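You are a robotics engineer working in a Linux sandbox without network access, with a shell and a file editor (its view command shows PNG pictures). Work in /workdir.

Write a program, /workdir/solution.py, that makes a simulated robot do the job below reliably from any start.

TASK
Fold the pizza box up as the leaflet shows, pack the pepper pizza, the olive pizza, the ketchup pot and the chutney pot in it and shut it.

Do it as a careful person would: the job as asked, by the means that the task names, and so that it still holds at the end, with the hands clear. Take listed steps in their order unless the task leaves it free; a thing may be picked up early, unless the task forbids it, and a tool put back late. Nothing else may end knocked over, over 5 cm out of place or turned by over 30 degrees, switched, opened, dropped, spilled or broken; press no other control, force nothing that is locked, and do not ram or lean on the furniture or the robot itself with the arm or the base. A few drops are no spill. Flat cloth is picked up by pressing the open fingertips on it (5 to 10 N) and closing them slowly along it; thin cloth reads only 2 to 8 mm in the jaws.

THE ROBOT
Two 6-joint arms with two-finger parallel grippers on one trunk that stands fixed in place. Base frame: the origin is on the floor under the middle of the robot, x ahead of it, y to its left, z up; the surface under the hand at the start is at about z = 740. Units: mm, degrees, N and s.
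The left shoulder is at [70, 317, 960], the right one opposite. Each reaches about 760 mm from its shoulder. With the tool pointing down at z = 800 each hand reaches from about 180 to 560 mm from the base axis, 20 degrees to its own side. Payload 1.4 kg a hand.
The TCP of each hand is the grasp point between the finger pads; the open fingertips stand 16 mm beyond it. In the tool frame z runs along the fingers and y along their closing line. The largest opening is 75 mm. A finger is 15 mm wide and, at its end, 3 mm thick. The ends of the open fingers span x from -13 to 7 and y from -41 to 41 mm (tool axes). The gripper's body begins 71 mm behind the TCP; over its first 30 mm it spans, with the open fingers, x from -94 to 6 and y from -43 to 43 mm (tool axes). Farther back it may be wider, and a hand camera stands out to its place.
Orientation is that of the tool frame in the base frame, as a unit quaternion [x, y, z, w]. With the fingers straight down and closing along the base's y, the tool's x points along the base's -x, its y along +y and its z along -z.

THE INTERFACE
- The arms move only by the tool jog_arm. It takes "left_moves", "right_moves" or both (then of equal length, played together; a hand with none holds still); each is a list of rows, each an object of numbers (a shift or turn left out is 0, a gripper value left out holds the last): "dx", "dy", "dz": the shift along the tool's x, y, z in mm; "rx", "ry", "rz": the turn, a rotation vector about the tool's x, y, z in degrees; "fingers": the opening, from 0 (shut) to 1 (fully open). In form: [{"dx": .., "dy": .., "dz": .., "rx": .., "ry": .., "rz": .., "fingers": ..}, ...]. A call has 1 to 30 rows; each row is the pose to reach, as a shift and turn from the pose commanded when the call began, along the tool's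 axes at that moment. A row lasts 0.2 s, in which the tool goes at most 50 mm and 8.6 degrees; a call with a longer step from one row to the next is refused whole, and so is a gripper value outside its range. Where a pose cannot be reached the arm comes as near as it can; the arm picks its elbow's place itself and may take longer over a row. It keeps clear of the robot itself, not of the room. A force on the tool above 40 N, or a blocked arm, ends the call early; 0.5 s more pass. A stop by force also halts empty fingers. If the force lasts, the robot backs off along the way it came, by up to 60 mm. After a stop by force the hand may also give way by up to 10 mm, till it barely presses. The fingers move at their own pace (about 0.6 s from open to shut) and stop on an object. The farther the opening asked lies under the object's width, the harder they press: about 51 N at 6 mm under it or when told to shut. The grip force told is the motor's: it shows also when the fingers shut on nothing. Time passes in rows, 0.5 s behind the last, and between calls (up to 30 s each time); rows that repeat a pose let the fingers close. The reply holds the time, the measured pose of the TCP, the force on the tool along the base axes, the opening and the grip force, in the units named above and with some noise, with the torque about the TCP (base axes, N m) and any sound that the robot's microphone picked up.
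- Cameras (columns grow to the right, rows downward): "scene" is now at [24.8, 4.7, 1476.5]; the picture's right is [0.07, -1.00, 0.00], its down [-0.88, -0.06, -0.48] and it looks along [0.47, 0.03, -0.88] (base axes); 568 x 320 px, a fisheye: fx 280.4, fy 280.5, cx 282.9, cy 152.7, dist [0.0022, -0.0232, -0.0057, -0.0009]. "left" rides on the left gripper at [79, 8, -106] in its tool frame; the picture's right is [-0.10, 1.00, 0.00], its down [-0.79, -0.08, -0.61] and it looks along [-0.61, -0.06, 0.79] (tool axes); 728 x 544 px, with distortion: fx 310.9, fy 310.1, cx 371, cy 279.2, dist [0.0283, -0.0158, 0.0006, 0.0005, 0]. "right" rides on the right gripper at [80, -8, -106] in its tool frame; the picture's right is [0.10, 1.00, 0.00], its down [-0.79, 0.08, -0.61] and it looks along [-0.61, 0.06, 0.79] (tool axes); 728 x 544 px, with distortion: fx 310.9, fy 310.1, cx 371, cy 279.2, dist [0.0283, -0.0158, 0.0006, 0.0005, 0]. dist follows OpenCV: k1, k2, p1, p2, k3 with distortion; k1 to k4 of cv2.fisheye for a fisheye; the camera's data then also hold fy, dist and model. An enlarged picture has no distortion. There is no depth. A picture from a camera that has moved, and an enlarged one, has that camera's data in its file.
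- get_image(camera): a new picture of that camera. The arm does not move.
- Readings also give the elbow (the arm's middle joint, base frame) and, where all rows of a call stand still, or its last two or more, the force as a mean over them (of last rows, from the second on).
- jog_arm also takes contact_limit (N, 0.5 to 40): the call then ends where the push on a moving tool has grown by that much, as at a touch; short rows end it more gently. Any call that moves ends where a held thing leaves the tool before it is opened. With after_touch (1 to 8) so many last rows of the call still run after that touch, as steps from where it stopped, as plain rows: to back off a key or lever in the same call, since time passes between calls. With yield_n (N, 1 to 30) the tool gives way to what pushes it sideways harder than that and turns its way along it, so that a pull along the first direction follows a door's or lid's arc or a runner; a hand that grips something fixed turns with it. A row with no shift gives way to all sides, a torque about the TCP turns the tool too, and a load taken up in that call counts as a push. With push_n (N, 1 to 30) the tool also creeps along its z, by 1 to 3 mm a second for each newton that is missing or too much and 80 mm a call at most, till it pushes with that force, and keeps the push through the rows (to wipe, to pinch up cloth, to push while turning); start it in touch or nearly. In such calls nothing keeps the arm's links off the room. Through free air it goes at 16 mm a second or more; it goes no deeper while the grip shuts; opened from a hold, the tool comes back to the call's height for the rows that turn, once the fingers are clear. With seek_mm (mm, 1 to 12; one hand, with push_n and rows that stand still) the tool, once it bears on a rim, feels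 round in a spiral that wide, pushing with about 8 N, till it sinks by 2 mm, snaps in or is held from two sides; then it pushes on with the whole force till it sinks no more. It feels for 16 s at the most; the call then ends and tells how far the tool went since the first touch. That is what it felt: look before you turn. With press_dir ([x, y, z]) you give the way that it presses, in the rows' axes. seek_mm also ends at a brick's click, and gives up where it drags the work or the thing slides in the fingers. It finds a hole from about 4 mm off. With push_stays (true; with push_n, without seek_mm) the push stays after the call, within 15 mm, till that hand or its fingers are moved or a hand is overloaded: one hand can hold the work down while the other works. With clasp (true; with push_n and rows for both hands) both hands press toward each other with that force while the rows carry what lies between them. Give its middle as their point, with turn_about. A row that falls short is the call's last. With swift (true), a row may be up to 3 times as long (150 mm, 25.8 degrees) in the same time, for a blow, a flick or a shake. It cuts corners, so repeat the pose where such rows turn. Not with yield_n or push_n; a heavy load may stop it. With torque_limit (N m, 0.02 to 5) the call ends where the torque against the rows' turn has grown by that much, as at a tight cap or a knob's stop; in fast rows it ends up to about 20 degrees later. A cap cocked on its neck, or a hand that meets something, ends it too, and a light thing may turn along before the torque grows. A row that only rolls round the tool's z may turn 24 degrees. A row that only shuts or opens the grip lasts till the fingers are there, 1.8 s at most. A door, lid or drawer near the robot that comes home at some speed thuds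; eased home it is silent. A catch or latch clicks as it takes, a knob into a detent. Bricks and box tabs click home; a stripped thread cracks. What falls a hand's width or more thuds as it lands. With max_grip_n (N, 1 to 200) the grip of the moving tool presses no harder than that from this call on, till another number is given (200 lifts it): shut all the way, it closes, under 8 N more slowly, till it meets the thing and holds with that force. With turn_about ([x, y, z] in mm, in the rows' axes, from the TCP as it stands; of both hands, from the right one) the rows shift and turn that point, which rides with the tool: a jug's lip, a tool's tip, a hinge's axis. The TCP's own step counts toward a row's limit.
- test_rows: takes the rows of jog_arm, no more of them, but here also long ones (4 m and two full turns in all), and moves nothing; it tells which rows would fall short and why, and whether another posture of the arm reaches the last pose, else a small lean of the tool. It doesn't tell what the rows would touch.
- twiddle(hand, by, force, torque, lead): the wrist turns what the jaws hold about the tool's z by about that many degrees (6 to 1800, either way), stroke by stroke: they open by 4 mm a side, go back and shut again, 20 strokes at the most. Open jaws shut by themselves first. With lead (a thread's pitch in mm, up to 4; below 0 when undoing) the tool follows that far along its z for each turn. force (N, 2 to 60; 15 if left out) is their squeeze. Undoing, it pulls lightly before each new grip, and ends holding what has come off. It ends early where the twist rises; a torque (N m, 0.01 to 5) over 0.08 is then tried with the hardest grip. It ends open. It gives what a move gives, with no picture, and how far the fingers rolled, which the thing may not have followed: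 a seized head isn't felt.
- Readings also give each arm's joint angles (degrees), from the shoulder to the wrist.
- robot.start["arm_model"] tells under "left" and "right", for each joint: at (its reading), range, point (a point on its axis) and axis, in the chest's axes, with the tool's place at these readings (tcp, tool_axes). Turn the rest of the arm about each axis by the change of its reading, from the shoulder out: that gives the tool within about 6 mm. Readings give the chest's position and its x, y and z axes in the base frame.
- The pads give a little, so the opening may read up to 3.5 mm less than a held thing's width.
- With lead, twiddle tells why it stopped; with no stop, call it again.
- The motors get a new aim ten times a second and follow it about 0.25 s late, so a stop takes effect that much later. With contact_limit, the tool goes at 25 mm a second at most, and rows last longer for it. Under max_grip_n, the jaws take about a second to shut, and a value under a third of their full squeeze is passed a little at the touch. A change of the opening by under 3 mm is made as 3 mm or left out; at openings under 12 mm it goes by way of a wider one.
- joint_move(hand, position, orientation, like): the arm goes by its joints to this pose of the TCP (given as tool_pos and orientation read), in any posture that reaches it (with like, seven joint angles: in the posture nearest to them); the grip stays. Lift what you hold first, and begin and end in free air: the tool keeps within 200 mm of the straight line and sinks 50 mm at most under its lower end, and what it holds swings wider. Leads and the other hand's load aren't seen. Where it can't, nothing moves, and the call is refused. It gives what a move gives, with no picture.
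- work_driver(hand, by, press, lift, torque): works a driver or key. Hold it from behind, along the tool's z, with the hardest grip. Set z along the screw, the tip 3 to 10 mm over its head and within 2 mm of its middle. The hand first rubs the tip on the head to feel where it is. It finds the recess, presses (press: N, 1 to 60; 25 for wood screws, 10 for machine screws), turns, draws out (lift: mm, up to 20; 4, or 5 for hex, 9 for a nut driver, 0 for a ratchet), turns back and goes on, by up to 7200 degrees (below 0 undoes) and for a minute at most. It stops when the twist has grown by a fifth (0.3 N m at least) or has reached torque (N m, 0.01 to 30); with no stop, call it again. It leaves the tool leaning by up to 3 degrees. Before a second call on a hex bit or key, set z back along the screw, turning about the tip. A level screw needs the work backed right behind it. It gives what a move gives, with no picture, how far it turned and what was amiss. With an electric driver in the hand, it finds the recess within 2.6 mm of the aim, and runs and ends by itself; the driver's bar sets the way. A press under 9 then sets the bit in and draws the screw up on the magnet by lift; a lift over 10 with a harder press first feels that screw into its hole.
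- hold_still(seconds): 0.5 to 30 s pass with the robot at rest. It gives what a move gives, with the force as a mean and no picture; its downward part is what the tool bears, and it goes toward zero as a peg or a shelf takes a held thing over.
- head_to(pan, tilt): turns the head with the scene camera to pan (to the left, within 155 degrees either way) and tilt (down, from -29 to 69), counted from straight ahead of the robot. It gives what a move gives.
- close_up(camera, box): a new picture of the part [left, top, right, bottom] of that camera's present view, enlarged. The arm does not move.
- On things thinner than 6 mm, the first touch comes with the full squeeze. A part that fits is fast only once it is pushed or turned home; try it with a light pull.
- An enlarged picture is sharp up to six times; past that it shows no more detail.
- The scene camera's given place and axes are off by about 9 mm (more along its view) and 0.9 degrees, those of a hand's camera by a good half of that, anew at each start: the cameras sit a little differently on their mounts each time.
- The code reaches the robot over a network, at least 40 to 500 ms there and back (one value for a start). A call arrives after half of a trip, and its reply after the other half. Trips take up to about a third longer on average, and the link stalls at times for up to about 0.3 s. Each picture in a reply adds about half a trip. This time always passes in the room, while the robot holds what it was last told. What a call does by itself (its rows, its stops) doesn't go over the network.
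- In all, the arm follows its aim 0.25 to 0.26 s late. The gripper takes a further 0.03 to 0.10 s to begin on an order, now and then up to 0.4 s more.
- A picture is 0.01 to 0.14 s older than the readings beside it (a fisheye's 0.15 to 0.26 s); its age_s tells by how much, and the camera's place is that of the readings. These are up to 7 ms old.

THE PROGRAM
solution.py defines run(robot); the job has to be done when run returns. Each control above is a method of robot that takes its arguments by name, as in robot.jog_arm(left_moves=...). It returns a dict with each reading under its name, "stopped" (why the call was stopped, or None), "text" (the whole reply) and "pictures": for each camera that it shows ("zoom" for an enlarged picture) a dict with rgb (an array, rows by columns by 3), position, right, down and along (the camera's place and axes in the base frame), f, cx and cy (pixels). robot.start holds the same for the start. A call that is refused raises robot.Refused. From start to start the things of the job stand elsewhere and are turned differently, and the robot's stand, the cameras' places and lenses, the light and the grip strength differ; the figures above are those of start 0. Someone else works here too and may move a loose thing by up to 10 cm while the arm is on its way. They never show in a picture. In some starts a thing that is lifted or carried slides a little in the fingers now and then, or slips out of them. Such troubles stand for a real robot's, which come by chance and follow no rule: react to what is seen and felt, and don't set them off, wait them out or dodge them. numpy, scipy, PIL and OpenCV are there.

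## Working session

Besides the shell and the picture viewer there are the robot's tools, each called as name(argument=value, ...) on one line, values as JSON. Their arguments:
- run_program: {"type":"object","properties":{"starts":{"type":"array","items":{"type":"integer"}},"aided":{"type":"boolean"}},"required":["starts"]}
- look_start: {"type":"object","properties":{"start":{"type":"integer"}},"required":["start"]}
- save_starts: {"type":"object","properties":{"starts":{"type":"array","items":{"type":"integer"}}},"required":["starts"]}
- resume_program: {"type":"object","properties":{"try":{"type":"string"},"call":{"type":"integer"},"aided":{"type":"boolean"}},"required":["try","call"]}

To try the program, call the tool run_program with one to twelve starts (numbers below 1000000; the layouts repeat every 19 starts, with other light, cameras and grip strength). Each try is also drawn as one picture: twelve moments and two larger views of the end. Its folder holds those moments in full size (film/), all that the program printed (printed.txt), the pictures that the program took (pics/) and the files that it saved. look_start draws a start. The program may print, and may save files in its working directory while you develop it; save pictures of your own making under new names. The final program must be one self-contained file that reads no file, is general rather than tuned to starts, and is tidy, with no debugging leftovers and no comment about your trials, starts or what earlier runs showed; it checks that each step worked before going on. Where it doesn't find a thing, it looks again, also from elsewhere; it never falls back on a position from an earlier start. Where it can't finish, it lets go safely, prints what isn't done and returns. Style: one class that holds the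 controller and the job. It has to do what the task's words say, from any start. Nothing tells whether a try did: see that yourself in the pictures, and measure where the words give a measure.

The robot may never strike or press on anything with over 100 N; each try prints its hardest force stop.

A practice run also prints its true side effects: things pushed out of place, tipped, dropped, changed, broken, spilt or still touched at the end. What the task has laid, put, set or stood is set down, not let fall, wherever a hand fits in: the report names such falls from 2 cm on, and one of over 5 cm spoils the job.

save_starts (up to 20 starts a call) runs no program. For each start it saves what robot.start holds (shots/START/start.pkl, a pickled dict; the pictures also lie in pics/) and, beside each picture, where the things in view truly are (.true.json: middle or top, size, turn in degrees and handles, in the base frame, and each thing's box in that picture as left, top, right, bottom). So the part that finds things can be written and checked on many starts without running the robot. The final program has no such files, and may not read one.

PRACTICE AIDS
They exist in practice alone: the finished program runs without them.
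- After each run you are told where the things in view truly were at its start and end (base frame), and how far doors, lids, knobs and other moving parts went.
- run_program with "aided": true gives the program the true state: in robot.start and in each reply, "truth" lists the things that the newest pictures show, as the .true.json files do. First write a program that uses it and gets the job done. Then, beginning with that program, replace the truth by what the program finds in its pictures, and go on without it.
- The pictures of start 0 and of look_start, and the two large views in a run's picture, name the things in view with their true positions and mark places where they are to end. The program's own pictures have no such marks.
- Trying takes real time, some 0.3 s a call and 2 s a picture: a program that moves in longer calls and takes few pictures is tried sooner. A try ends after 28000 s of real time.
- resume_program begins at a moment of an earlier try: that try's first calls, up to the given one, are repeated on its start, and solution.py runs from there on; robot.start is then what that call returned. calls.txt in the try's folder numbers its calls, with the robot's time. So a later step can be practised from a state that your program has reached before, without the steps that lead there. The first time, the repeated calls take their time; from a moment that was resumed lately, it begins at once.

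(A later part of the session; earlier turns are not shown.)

```bash
cd /workdir; cat $(ls -d runs/* | tail -1)/log.txt | cut -c1-170 | sed -E 's/ +/ /g' | awk '/ B /{print "   B",$6,$7,$8,$9; next}{print}' | paste -sd' ' | sed 's/ \[\([0-9]* [0-9]*s\)\]/\n[\1]/g'
```

```text
[30 71s] plan 0.0 right lean 0 [-101.6 60. 1.5]
[33 79s] down r tip [-83.5 58.1 2.2] F [2.4 5. 9.3] lag [-1.9 -0.1 -0.4] w 75.1 box[340. -9. 137.]    B [-158.6 58.5 -0.3] F
[35 82s] squeeze r tip [-83.8 58. 0.5] F [-1.5 2.6 23.4] lag [-5.3 1.6 -0.1] w 67.5 box[340. -10. 137.]    B [-151.2 57.9 -2.4] F
[36 83s] tilt 4 exp 6 r tip [-84. 58.4 0.8] F [-2.2 -2.2 23. ] lag [-4.7 1.7 0.5] w 67.2 LS=9 box[340. -10. 137.]    B [-151.1 58.4 5.4] F
[37 84s] tilt 10 exp 14 r tip [-83.8 58.5 0.8] F [-1.8 0.2 22.8] lag [-3.7 0.2 1.2] w 66.4 LS=17 box[340. -10. 137.]    B [-149.3 58.5 11.8] F
[38 86s] tilt 18 exp 25 r tip [-85.9 58.8 1.1] F [-2.5 2.5 20.8] lag [-3.5 -2.5 2.2] w 61.8 LS=27 box[340. -9. 137.]    B [-144.8 58.5 19.7] F
[39 87s] tilt 26 exp 36 r tip [-89.2 57.9 1.8] F [-0.3 4. 14.8] lag [-3.1 -3.2 2.3] w 36.7 LS=8 box[341. -10. 137.]    B [-122.8 58.1 16.5] F
[40 89s] tilt 35 exp 48 r tip [-93. 56.5 2.6] F [-1. 0.9 8.9] lag [-2.3 -2.9 1.7] w 0.0 LS=8 box[342. -11. 137.]    B [-93. 56.5 2.6] F
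[41 91s] tilt 40 exp 55 r tip [-92.5 56.4 2.7] F [-2.7 2.1 8.5] lag [-2.3 -3.4 2.3] w 0.0 LS=8 box[342. -11. 137.]    B [-92.5 56.4 2.7] F
[44 95s] rest r tip [-84.7 56.2 58.1] F [ 1. -1.2 -4.3] lag [ 1.1 -0.5 -0.8] w 75.1 LS=8 box[341. -9. 137.]
[46 98s] down r tip [-82.8 58.1 1.9] F [0.3 0.3 8.6] lag [-1.4 0.1 -0.3] w 74.8 LS=8 box[341. -9. 137.]    B [-157.6 58.6 2. ]
[48 100s] squeeze r tip [-81.9 57.8 0.6] F [-0.6 0.5 24.8] lag [-5.2 1.7 0.1] w 68.3 LS=8 box[341. -9. 137.]    B [-150.2 57.9 -0.4] F
[49 102s] tilt 4 exp 12 r tip [-82.1 57.9 0.7] F [-2.2 -2.2 23.1] lag [-4.6 2.3 0.5] w 67.8 LS=13 box[341. -9. 137.]    B [-149.8 58. 4.6] F
[50 103s] tilt 10 exp 20 r tip [-81.9 58.1 0.8] F [-1.1 -1. 22.8] lag [-4. 0.2 1. ] w 67.2 LS=22 box[341. -9. 137.]    B [-148.1 58.2 11.8] F
[51 105s] tilt 18 exp 31 r tip [-87.3 57.9 1.4] F [-2. 0.5 19. ] lag [-3.2 -2.9 2. ] w 57.8 LS=30 box[339. -7. 137.]    B [-142.3 57.8 19.2] F
[52 107s] tilt 26 exp 42 r tip [-93.1 57.3 2.1] F [-6. 0.3 15.1] lag [-2.4 -5.4 3.4] w 46.2 LS=30 box[335. -3. 137.]    B [-134.7 57.1 22.3] F
[53 108s] tilt 35 exp 54 r tip [-90.9 57.1 2.3] F [-5.7 -2.6 16.9] lag [-3. -7.6 4.5] w 46.2 LS=38 box[334. -2. 137.]    B [-129.1 57. 28.3] F
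[54 109s] tilt 40 exp 61 r tip [-89.9 57. 2.1] F [-7. 2.5 15.7] lag [-3.2 -8.6 4.9] w 46.2 LS=43 box[333. -1. 137.]    B [-125.5 56.9 31.5] F
[57 113s] rest r tip [-83.9 56.8 57.7] F [-0.2 -1.1 -3.1] lag [ 0.8 -0.4 -0.6] w 75.1 LS=18 box[333. -1. 137.]
[59 113s] SAVED left call 59
[59 113s] plan 0.2 right lean 0 [101.6 -30. 1.5]
[62 118s] down r tip [ 81.9 -30.5 3.9] F [ 2.6 -7.2 12.1] lag [-1.9 -0.8 0.3] w 74.8 LS=18 box[333. -1. 137.]    B [156.7 -30.1 0.4] F
[64 121s] squeeze r tip [ 81.8 -30.2 2.1] F [ 3.8 -3.5 24.1] lag [-4.8 -2.3 0.1] w 68.6 LS=18 box[333. -1. 137.]    B [150.3 -30.1 -1.2] F
[65 122s] tilt 4 exp 6 r tip [ 82.2 -30.1 2.3] F [ 2.5 -2.8 23.6] lag [-5.3 -2.3 -0.4] w 68.3 LS=18 RS=9 box[333. -1. 137.]    B [150.4 -29.9 6.5] F
[66 123s] tilt 10 exp 14 r tip [ 81.9 -29.9 2.6] F [ 2.9 -2.7 23.5] lag [-4.7 -0.7 -1.2] w 67.8 LS=18 RS=15 box[333. -1. 137.]    B [148.8 -29.8 13.3] F
[67 125s] tilt 18 exp 25 r tip [ 85. -30.3 2.6] F [ 0.7 3.9 24. ] lag [-3.7 2.9 -1.8] w 60.2 LS=18 RS=7 box[333. -1. 137.]    B [142.2 -30.4 21.3] F
[68 127s] tilt 26 exp 36 r tip [ 89.5 -30.4 3.5] F [-0.2 -3.9 17.1] lag [-3.1 3.2 -2.2] w 31.9 LS=18 RS=7 box[332. 0. 137.]    B [118.7 -30.2 16.3] F
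[69 129s] tilt 35 exp 48 r tip [ 93.1 -31.7 4.2] F [ 0.6 6. 11.8] lag [-2.6 3.4 -2. ] w 0.0 LS=18 RS=7 box[331. 3. 138.]    B [ 93.1 -31.7 4.2]
[70 130s] tilt 40 exp 55 r tip [ 91. -32.3 3.8] F [ 0.9 4.9 11.8] lag [-2.9 3.8 -2. ] w 0.0 LS=18 RS=7 box[331. 3. 138.]    B [ 91. -32.3 3.8]
[73 134s] rest r tip [ 83.9 -34.4 61.1] F [-1.4 3.6 -0.7] lag [0.8 0.6 0.8] w 75.1 LS=18 RS=7 box[332. 2. 138.]
[75 137s] down r tip [ 81.9 -31.1 3.8] F [ 3.2 -7.2 14. ] lag [-2.1 -0.3 0. ] w 74.8 LS=18 RS=7 box[332. 2. 138.]    B [156.7 -31.1 3.7] F
[77 140s] squeeze r tip [ 82. -31. 2.3] F [ 1.4 3. 24.2] lag [-5. -1.8 -0.1] w 68.3 LS=18 RS=7 box[331. 2. 138.]    B [150.3 -31. 1.7] F
[78 141s] tilt 4 exp 11 r tip [ 82.3 -30.7 2.6] F [ 1.9 -0.7 24.5] lag [-4.6 -2.4 -0.7] w 67.8 LS=18 RS=13 box[331. 2. 138.]    B [150. -30.7 6.7] F
[79 143s] tilt 10 exp 20 r tip [ 81.7 -30.8 2.8] F [ 0.8 4.9 24. ] lag [-4.1 -0.4 -1.1] w 67.0 LS=18 RS=22 box[331. 2. 138.]    B [147.8 -30.7 13.8] F
[80 145s] tilt 18 exp 31 r tip [ 87.1 -31.1 2.6] F [ 0.7 2.7 22.8] lag [-2.9 3. -2.1] w 59.1 LS=18 RS=31 box[332. 2. 138.]    B [143.3 -31.1 21.1] F
[81 146s] tilt 26 exp 42 r tip [ 95.5 -32.3 3.4] F [ 3.6 0.2 15.7] lag [-2.5 5.6 -2.7] w 38.1 LS=18 RS=11 box[335. -2. 137.]    B [129.7 -32.1 20.2] F
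[82 148s] tilt 35 exp 54 r tip [ 97.2 -33.3 4.3] F [ 1. -1.5 10.3] lag [-2. 4.9 -2.4] w 0.0 LS=18 RS=11 box[335. -1. 137.]    B [ 97.2 -33.3 4.3]
[83 150s] tilt 40 exp 61 r tip [ 95.2 -33.8 4.3] F [ 4.4 9. 10.6] lag [-2.1 5.1 -2.5] w 0.0 LS=18 RS=11 box[336. -2. 137.]    B [ 95.2 -33.8 4.3]
[86 154s] rest r tip [ 82.9 -33.5 59.2] F [ 0.5 -1. -3.8] lag [0.8 0.7 0.8] w 75.1 LS=18 RS=11 box[339. -7. 136.]
[88 154s] SAVED right call 88
```

```bash
cd /workdir && ls && wc -l src/* dev/*
```

```text
__pycache__
dev
mk.sh
pics
runs
shots
solution.py
src
start0
tmp
  144 src/a_head.py
  268 src/b_arm.py
  163 src/c_see.py
   74 src/d_plan.py
  143 src/e_fold.py
   51 src/f_straddle.py
   32 src/x_dev.py
   35 dev/base1.py
   33 dev/box.py
   19 dev/e1.py
   12 dev/e2.py
   21 dev/e3.py
   12 dev/e4.py
   35 dev/e5.py
   42 dev/f1.py
   55 dev/f2.py
  130 dev/lib0.py
    1 dev/state.py
   27 dev/util.py
 1297 total
```

```bash
cd /workdir && cat src/a_head.py src/b_arm.py
```

```text
"""Folds a pizza box from its flat blank, packs two pizzas and two pots into it and shuts it.

Lengths are mm and angles degrees. The box frame has its origin on the table under the middle of the
base, x toward the box's right side, y toward its lid and z up.
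"""
import itertools

import cv2
import numpy as np
from scipy.ndimage import map_coordinates
from scipy.optimize import least_squares
from scipy.spatial.transform import Rotation

HANDS = ('left', 'right')
OTHER = {'left': 'right', 'right': 'left'}
TABLE = 740.0
X, Y, Z = np.eye(3)

# The arms: six joints each, the left one mirrored.
MIRROR = {'left': -1, 'right': 1}
JOINT_MIN = np.array([-148.0, -88, 24, -88, 2, -118])
JOINT_MAX = np.array([173.0, 118, 175, 88, 178, 118])
STIFFNESS = np.array([300.0, 380, 300, 13, 14, 11])  # N m / rad
UPPER_ARM, FOREARM, WRIST, ELBOW_BEND = 264.0, 252.3, 73.8, 13.77
WRIST_TO_TCP = np.array([44.0, 0, 166.5])
OPEN, TIP = 75.0, 16.0
PARKED = np.array([-75.0, 0, 95, 85, 90, 0])
PLATFORM = np.array([[-120.0, -395, 850], [162, 395, 897]])
# Balls that fill a finger (x, y beyond its pad, z, radius) and the rest of the hand (x, y, z, radius).
FINGER_BALLS = np.array([[0, 3, 0, 4], [-18, 3, 0, 4], [-2, 7, -19, 8], [-36, 7, -19, 8], [-8, 14, -44, 14],
                         [-40, 14, -44, 14], [-72, 14, -44, 14], [-15, 16, -66, 20], [-72, 16, -66, 20.0]])
HAND_BALLS = np.array([[-44, 0, -88, 45], [-44, 0, -125, 38], [-44, 0, -166, 42], [82, 0, -115, 26],
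                       [42, 0, -125, 16], [5, 0, -130, 16.0]])
LINK_RADII = np.array([40.0, 42, 40, 40, 42, 55, 45, 45])


def mirrored(outline):
    return [(-x, y) for x, y in outline[::-1]]


def symmetric(half):
    return half + mirrored(half)


# The blank. Each panel: its parent, a point on its crease, the axis it folds about, its outline.
PANELS = {
    'base': (None, None, None, symmetric([(101.6, -96.6), (101.6, 96.6)])),
    'front wall': ('base', (0, -96.6), -X, symmetric([(102.4, -146.6), (102.4, -96.6)])),
    'wall top': ('front wall', (0, -146.6), -X, symmetric([(98, -153.3), (98, -146.6)])),
    'inner wall': ('wall top', (0, -153.3), -X, symmetric(
        [(37.6, -199.3), (40.7, -202.6), (71.2, -202.6), (73.7, -199.3), (94.9, -199.3), (97.7, -153.3)])),
    'back wall': ('base', (0, 96.6), X, symmetric([(101.5, 96.6), (101.5, 146.7)])),
    'lid': ('back wall', (0, 146.7), X, symmetric([(97.1, 146.7), (97.1, 329.5)])),
    'flap': ('lid', (0, 329.5), X, symmetric([(92, 329.5), (80.3, 371.4)])),
}
SIDES = {'right': 1, 'left': -1}
for _side, _sign in SIDES.items():
    _flip = list if _sign > 0 else mirrored
    PANELS.update({
        f'{_side} side': ('base', (_sign * 101.6, 0), -_sign * Y, _flip(
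            [(101.6, -93.1), (151.5, -93.1), (151.5, 93.1), (101.6, 93.1)])),
        f'{_side} front ear': (f'{_side} side', (0, -93.1), -X, _flip(
            [(104.8, -93.1), (104.8, -151.8), (138.3, -151.8), (148.8, -133), (148.8, -93.1)])),
        f'{_side} back ear': (f'{_side} side', (0, 93.1), X, _flip(
            [(105, 93.1), (149.2, 93.1), (149.2, 130), (139.3, 149.5), (105, 149.5)])),
        f'{_side} wing': ('lid', (_sign * 97.1, 0), -_sign * Y, _flip(
            [(97.1, 153), (104.8, 154.2), (112.9, 159.3), (122, 168.8), (131.2, 182), (139.3, 198.3),
             (139.3, 306), (97.1, 322.8)])),
    })
SLOT = [(37.2, -92), (74.5, -92), (74.5, -87), (37.2, -87)]
CARD = 3.0


def vec(*values):
    return np.array(values, float)


def unit(v):
    return v / np.linalg.norm(v, axis=-1, keepdims=True)


def turn(vector):
    """Rotation matrices of rotation vectors in degrees."""
    v = np.radians(np.asarray(vector, float))
    return Rotation.from_rotvec(v.reshape(-1, 3)).as_matrix().reshape(v.shape + (3,))


def turn_vector(matrix):
    return np.degrees(Rotation.from_matrix(matrix.reshape(-1, 3, 3)).as_rotvec()).reshape(matrix.shape[:-1])


def about(axis, angle):
    """Rotation matrices about the axis number 0, 1 or 2."""
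    a = np.radians(angle)
    m = np.zeros(np.shape(a) + (3, 3))
    i, j = (axis + 1) % 3, (axis + 2) % 3
    m[..., axis, axis] = 1
    m[..., i, i] = m[..., j, j] = np.cos(a)
    m[..., j, i] = np.sin(a)
    m[..., i, j] = -m[..., j, i]
    return m


def apply(matrix, v):
    return (matrix @ np.asarray(v, float)[..., None])[..., 0]


def cos_sin(angle):
    return np.cos(np.radians(angle)), np.sin(np.radians(angle))


def inside(outline, points):
    a = np.asarray(outline, float)
    b = np.roll(a, -1, 0)
    x, y = points[..., :1], points[..., 1:2]
    crossing = a[:, 0] + (y - a[:, 1]) * (b[:, 0] - a[:, 0]) / (b[:, 1] - a[:, 1] + 1e-12)
    return (((a[:, 1] > y) != (b[:, 1] > y)) & (x < crossing)).sum(-1) % 2 == 1


def box_distance(points, low, high):
    """Signed distance from an upright box."""
    d = np.maximum(low - points, points - high)
    return np.linalg.norm(np.maximum(d, 0), axis=-1) + np.minimum(d.max(-1), 0)


class Trouble(Exception):
    """A step did not work out."""


class PizzaBoxJob:
    """The controller of both arms and the job."""

    def __init__(self, robot):
        self.robot = robot
        self.reading = robot.start
        self.aim = {hand: self.read_pose(hand) for hand in HANDS}
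        self.opening = {hand: OPEN for hand in HANDS}
        self.offsets = {hand: np.zeros(6) for hand in HANDS}
        self.mounts = {camera: np.zeros(6) for camera in HANDS + ('scene',)}
        self.random = np.random.default_rng(0)
        self.box = None
        self.angles = {name: 0.0 for name in PANELS if name != 'base'}
        self.obstacles = {}
        self.rim = self.rim_points()

    # ---------------------------------------------------------------- kinematics

    @staticmethod
    def chain(hand, q):
        """The TCP, the tool's axes, and the shoulder, elbow, wrist and roll joints at the joint angles q."""
        s = MIRROR[hand]
        frame = about(2, s * q[..., 0])
        joints = [vec(60, -300 * s, 960) + 20 * frame[..., 0]]
        pitches = np.cumsum(q[..., 1:4], -1) - [0, ELBOW_BEND, 0]
        for i, length in enumerate((UPPER_ARM, FOREARM, WRIST)):
            link = frame @ about(1, pitches[..., i])
            joints.append(joints[-1] + length * link[..., 2])
        axes = link @ about(0, s * (q[..., 4] - 90)) @ about(2, s * q[..., 5])
        return joints[-1] + axes @ WRIST_TO_TCP, axes, joints

    @staticmethod
    def solve(hand, position, axes):
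        """The joint angles for a pose of the TCP; out of reach, the arm is stretched toward it."""
        s = MIRROR[hand]
        w = position - axes @ WRIST_TO_TCP - vec(60, -300 * s, 960)
        swing = np.degrees(np.arctan2(w[..., 1], w[..., 0]))
        m = about(2, -swing) @ axes
        pitch = np.degrees(np.arctan2(m[..., 0, 2], m[..., 2, 2])) % 360
        yaw = np.degrees(np.arcsin(np.clip(-m[..., 1, 2], -1, 1)))
        n = about(0, -yaw) @ about(1, -pitch) @ m
        roll = np.degrees(np.arctan2(n[..., 1, 0], n[..., 0, 0]))
        c, sn = cos_sin(pitch)
        r, z = np.hypot(w[..., 0], w[..., 1]) - 20 - WRIST * sn, w[..., 2] - WRIST * c
        bend = np.arccos(np.clip((r * r + z * z - UPPER_ARM ** 2 - FOREARM ** 2) / (2 * UPPER_ARM * FOREARM), -1, 1))
        shoulder = np.degrees(np.arctan2(r, z) - np.arctan2(FOREARM * np.sin(bend), UPPER_ARM + FOREARM * np.cos(bend)))
        elbow = np.degrees(bend) + ELBOW_BEND
        return np.stack([s * swing, shoulder, elbow, pitch - shoulder - elbow, 90 + s * yaw, s * roll], -1)

    def joint_margin(self, hand, q):
        q = q - self.offsets[hand]
        return np.minimum(q - JOINT_MIN, JOINT_MAX - q).min(-1)

    def read_pose(self, hand):
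        return vec(*self.reading[hand + '_tool_pos']), Rotation.from_quat(self.reading[hand + '_orientation']).as_matrix()

    def joints(self, hand):
        """The true joint angles, by the readings and the calibration."""
        return self.solve(hand, *self.read_pose(hand)) + self.offsets[hand]

    def aimed_joints(self, hand):
        return self.solve(hand, *self.aim[hand]) + self.offsets[hand]

    def pose(self, hand):
        return self.chain(hand, self.joints(hand))[:2]

    def force(self, hand):
        return vec(*self.reading[hand + '_contact_force'])

    def spring(self, hand, q, point, force):
        """How far the soft joints must be aimed past q for a point of the tool to push with this force."""
        position, axes, _ = self.chain(hand, q + np.vstack([np.zeros(6), 0.01 * np.eye(6)]))
        moved = position + axes @ point
        torque = (moved[1:] - moved[0]) @ force / np.radians(0.01) / 1000
        return np.clip(np.degrees(torque / STIFFNESS), -9.5, 9.5)

    # ---------------------------------------------------------------- motion

    def call(self, control, **arguments):
        reply = getattr(self.robot, control)(**arguments)
        if 'left_tool_pos' in reply:
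            self.reading = reply
        return reply

    def play(self, paths, **options):
        """Plays rows of true joint angles and opening (7 numbers each), for one hand or for both together."""
        count = max(len(path) for path in paths.values())
        for first in range(0, count, 30):
            moves, ends = {}, {}
            for hand, path in paths.items():
                rows = np.asarray(path)[np.minimum(np.arange(first, min(first + 30, count)), len(path) - 1)]
                position, axes, _ = self.chain(hand, rows[:, :6] - self.offsets[hand])
                origin, frame = self.aim[hand]
                values = np.c_[(position - origin) @ frame, turn_vector(frame.T @ axes), np.clip(rows[:, 6] / OPEN, 0, 1)]
                moves[hand + '_moves'] = [dict(zip(('dx', 'dy', 'dz', 'rx', 'ry', 'rz', 'fingers'), row))
                                          for row in values.tolist()]
                ends[hand] = (position[-1], axes[-1]), rows[-1, 6]
            stopped = self.call('jog_arm', **moves, **options)['stopped']
            for hand, (aim, opening) in ends.items():
                self.aim[hand] = self.read_pose(hand) if stopped else aim
                self.opening[hand] = opening
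            if stopped:
                return stopped
        return None

    def rows_through(self, hand, waypoints, step=45.0, spin=8.0):
        """Rows from the present aim through the waypoints, straight in the joints between them."""
        rows = [np.r_[self.aimed_joints(hand), self.opening[hand]]]
        for waypoint in waypoints:
            for count in itertools.count(1):
                part = np.linspace(rows[-1], waypoint, count + 1)
                position, axes, _ = self.chain(hand, part[:, :6])
                turns = np.linalg.norm(turn_vector(axes[:-1].transpose(0, 2, 1) @ axes[1:]), axis=1)
                if np.linalg.norm(np.diff(position, axis=0), axis=1).max() <= step and turns.max() <= spin:
                    break
            rows += list(part[1:])
        return rows[1:]

    def waypoint(self, hand, place, axes, opening=None, finger=0, force=(0, 0, 0)):
        """Joint angles and opening that put a fingertip (-1, 1, or 0 for between them) at a place, pushing."""
        opening = self.opening[hand] if opening is None else opening
        point = vec(0, finger * opening / 2, TIP)
        q = self.solve(hand, place - axes @ point, axes)
        return np.r_[q + self.spring(hand, q, point, vec(*force)), opening]

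    def fingertip(self, hand, finger=0):
        position, axes = self.pose(hand)
        return position + axes @ vec(0, finger * self.reading[hand + '_grip_width'] / 2, TIP)

    def move(self, waypoints, step=12.0, rest=0, **options):
        """Moves each hand through its waypoints; a stop by force is trouble."""
        paths = {hand: self.rows_through(hand, points, step) for hand, points in waypoints.items()}
        stopped = self.play({hand: path + path[-1:] * rest for hand, path in paths.items()}, **options)
        if stopped:
            raise Trouble(f'the arm was stopped: {stopped}')

    # ---------------------------------------------------------------- keeping clear

    @staticmethod
    def hand_balls(opening):
        fingers = FINGER_BALLS + [0, opening / 2, 0, 0]
        return np.vstack([fingers, fingers * [1, -1, 1, 1], HAND_BALLS])

    def arm_balls(self, hand, q, opening):
        """Middles and radii of balls that fill the hand and the arm."""
        position, axes, (shoulder, elbow, wrist, roll) = self.chain(hand, q)
        balls = self.hand_balls(opening)
        links = [(wrist + roll) / 2, wrist, 0.75 * wrist + 0.25 * elbow, (wrist + elbow) / 2,
                 0.25 * wrist + 0.75 * elbow, elbow, (2 * elbow + shoulder) / 3, (elbow + 2 * shoulder) / 3]
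        middles = position[..., None, :] + balls[:, :3] @ np.swapaxes(axes, -1, -2)
        return np.concatenate([middles, np.stack(links, -2)], -2), np.r_[balls[:, 3], LINK_RADII]

    def room_distance(self, points):
        """Distance from the platform, the leaflet and whatever else stands on the table."""
        distance = box_distance(points, *PLATFORM)
        for origin, yaw, low, high, lean in self.obstacles.values():
            local = (points - origin) @ about(2, yaw)
            d = box_distance(local, low, high)
            if lean:
                c, s = cos_sin(lean)
                d = np.maximum(d, local[..., 2] * s - (local[..., 1] - low[1]) * c)
            distance = np.minimum(distance, d)
        return distance

    def card_distance(self, points, angles, skip=()):
        """Distance of points in the box frame from the box's panels."""
        distance = np.full(points.shape[:-1], 1e3)
        for name, (axes, shift) in self.panel_frames(angles).items():
            if name not in skip:
                outline = np.array(PANELS[name][3])
                low, high = np.r_[outline.min(0), 0], np.r_[outline.max(0), CARD]
                distance = np.minimum(distance, box_distance((points - shift) @ axes, low, high))
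        return distance

    @staticmethod
    def gap(first, second):
        """The least distance between two sets of balls."""
        (a, ra), (b, rb) = first, second
        squares = (a * a).sum(-1)[..., :, None] + (b * b).sum(-1)[..., None, :] - 2 * a @ np.swapaxes(b, -1, -2)
        return (np.sqrt(np.maximum(squares, 0)) - ra[:, None] - rb).min((-1, -2))

    def clearance(self, hand, q, opening):
        """How far the arm stays from everything at these joint angles, beyond what the other arm needs."""
        middles, radii = self.arm_balls(hand, q, opening)
        other = self.arm_balls(OTHER[hand], self.joints(OTHER[hand]), self.opening[OTHER[hand]])
        distance = np.minimum(self.room_distance(middles), middles[..., 2] - TABLE - 12)
        if self.box is None:
            distance = np.minimum(distance, middles[..., 2] - TABLE - 100)
        else:
            distance = np.minimum(distance, self.card_distance(self.in_box(middles), self.angles) - 12)
        return np.minimum((distance - radii).min(-1), self.gap((middles, radii), other) - 25)

    def route(self, hand, goal, opening):
        """Waypoints through free air to the goal's joint angles."""
        start = self.aimed_joints(hand)
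        width = max(opening, self.opening[hand])
        ends = self.clearance(hand, np.array([start, goal]), width)

        def shortfall(a, b, at_start, at_goal):
            t = np.linspace(0, 1, 14)
            q = a[..., None, :] + (b - a)[..., None, :] * t[:, None]
            tcp = self.chain(hand, q)[0]
            wanted = np.full(tcp.shape[:-1], 30.0)
            for used, end, there in zip((at_start, at_goal), (start, goal), ends):
                if used:
                    away = np.linalg.norm(tcp - self.chain(hand, end)[0], axis=-1)
                    wanted = np.minimum(wanted, there - 2 + 0.25 * away)
            return np.maximum(wanted - self.clearance(hand, q, width), 0).max(-1)

        if shortfall(start, goal, True, True) == 0:
            return [goal]
        best = (np.inf, None)
        for spread in (0.5, 1.0, 1.0, 1.6):
            lifted = []
            for end in (start, goal):
                q = end + self.random.normal(size=(40, 6)) * spread * [9, 9, 12, 14, 10, 8] + spread * vec(0, -16, 0, 6, 0, 0)
                lifted.append(np.clip(q, JOINT_MIN + 8, JOINT_MAX - 8))
            costs = [40 * shortfall(start[None], lifted[0], True, False) + abs(lifted[0] - start).max(1),
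                     40 * shortfall(lifted[1], goal[None], False, True) + abs(lifted[1] - goal).max(1)]
            costs = [cost - np.minimum(self.clearance(hand, q, width), 90) for cost, q in zip(costs, lifted)]
            i, j = (np.argsort(cost)[:7] for cost in costs)
            a, b = lifted[0][i][:, None], lifted[1][j][None]
            total = costs[0][i][:, None] + costs[1][j] + 40 * shortfall(a + 0 * b, b + 0 * a, False, False) + 0.3 * abs(a - b).max(-1)
            k, m = np.unravel_index(total.argmin(), total.shape)
            path = [start, a[k, 0], b[0, m], goal]
            worst = max(shortfall(path[n], path[n + 1], n == 0, n == 2) for n in range(3))
            best = min(best, (worst, path[1:]), key=lambda entry: entry[0])
            if worst == 0:
                break
        if best[0] > 22:
            raise Trouble(f'no free way for the {hand} arm')
        return best[1]

    def travel(self, hand, goal, rest=0):
        """Goes through free air to a waypoint."""
        self.move({hand: [np.r_[q, goal[6]] for q in self.route(hand, goal[:6], goal[6])]}, 45, rest)

    def park(self, *hands):
        for hand in hands:
            if abs(self.aimed_joints(hand) - PARKED).max() > 8:
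                self.travel(hand, np.r_[PARKED, OPEN])

    # ---------------------------------------------------------------- the box's shape

    def box_frame(self, box=None):
        box = self.box if box is None else box
        return np.concatenate([box[..., :2], np.full(box.shape[:-1] + (1,), TABLE)], -1), about(2, box[..., 2])

    def in_box(self, points):
        origin, axes = self.box_frame()
        return (points - origin) @ axes

    def in_room(self, points):
        origin, axes = self.box_frame()
        return origin + np.asarray(points, float) @ axes.T

    @staticmethod
    def panel_frames(angles):
        """For each panel, the turn and shift that take it from the flat blank to its folded place."""
        frames = {'base': (np.eye(3), np.zeros(3))}
        for name, (parent, crease, axis, _) in PANELS.items():
            if parent:
                axes, shift = frames[parent]
                pivot, fold = vec(*crease, CARD / 2), turn(axis * angles[name])
                frames[name] = axes @ fold, shift + axes @ (pivot - fold @ pivot)
        return frames

    @staticmethod
    def rim_points(spacing=5.0):
        """Points along the cut edges of the flat blank: their panels, places and outward directions."""
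        names, places, outward = [], [], []
        loops = [(name, panel[3], 1) for name, panel in PANELS.items()] + [('base', SLOT, -1), ('base', mirrored(SLOT), -1)]
        for name, outline, sign in loops:
            for a, b in zip(np.array(outline), np.roll(outline, -1, 0)):
                count = max(1, int(np.linalg.norm(b - a) / spacing))
                points = a + (b - a) * (np.arange(count)[:, None] + 0.5) / count
                normal = sign * unit(b - a)[::-1] * [1, -1]
                joined = np.any([inside(panel[3], points + 0.7 * normal) for other, panel in PANELS.items() if other != name], 0)
                for point in points[~joined]:
                    names.append(name)
                    places.append(np.r_[point, CARD / 2])
                    outward.append(np.r_[normal, 0])
        return np.array(names), np.array(places), np.array(outward)
```

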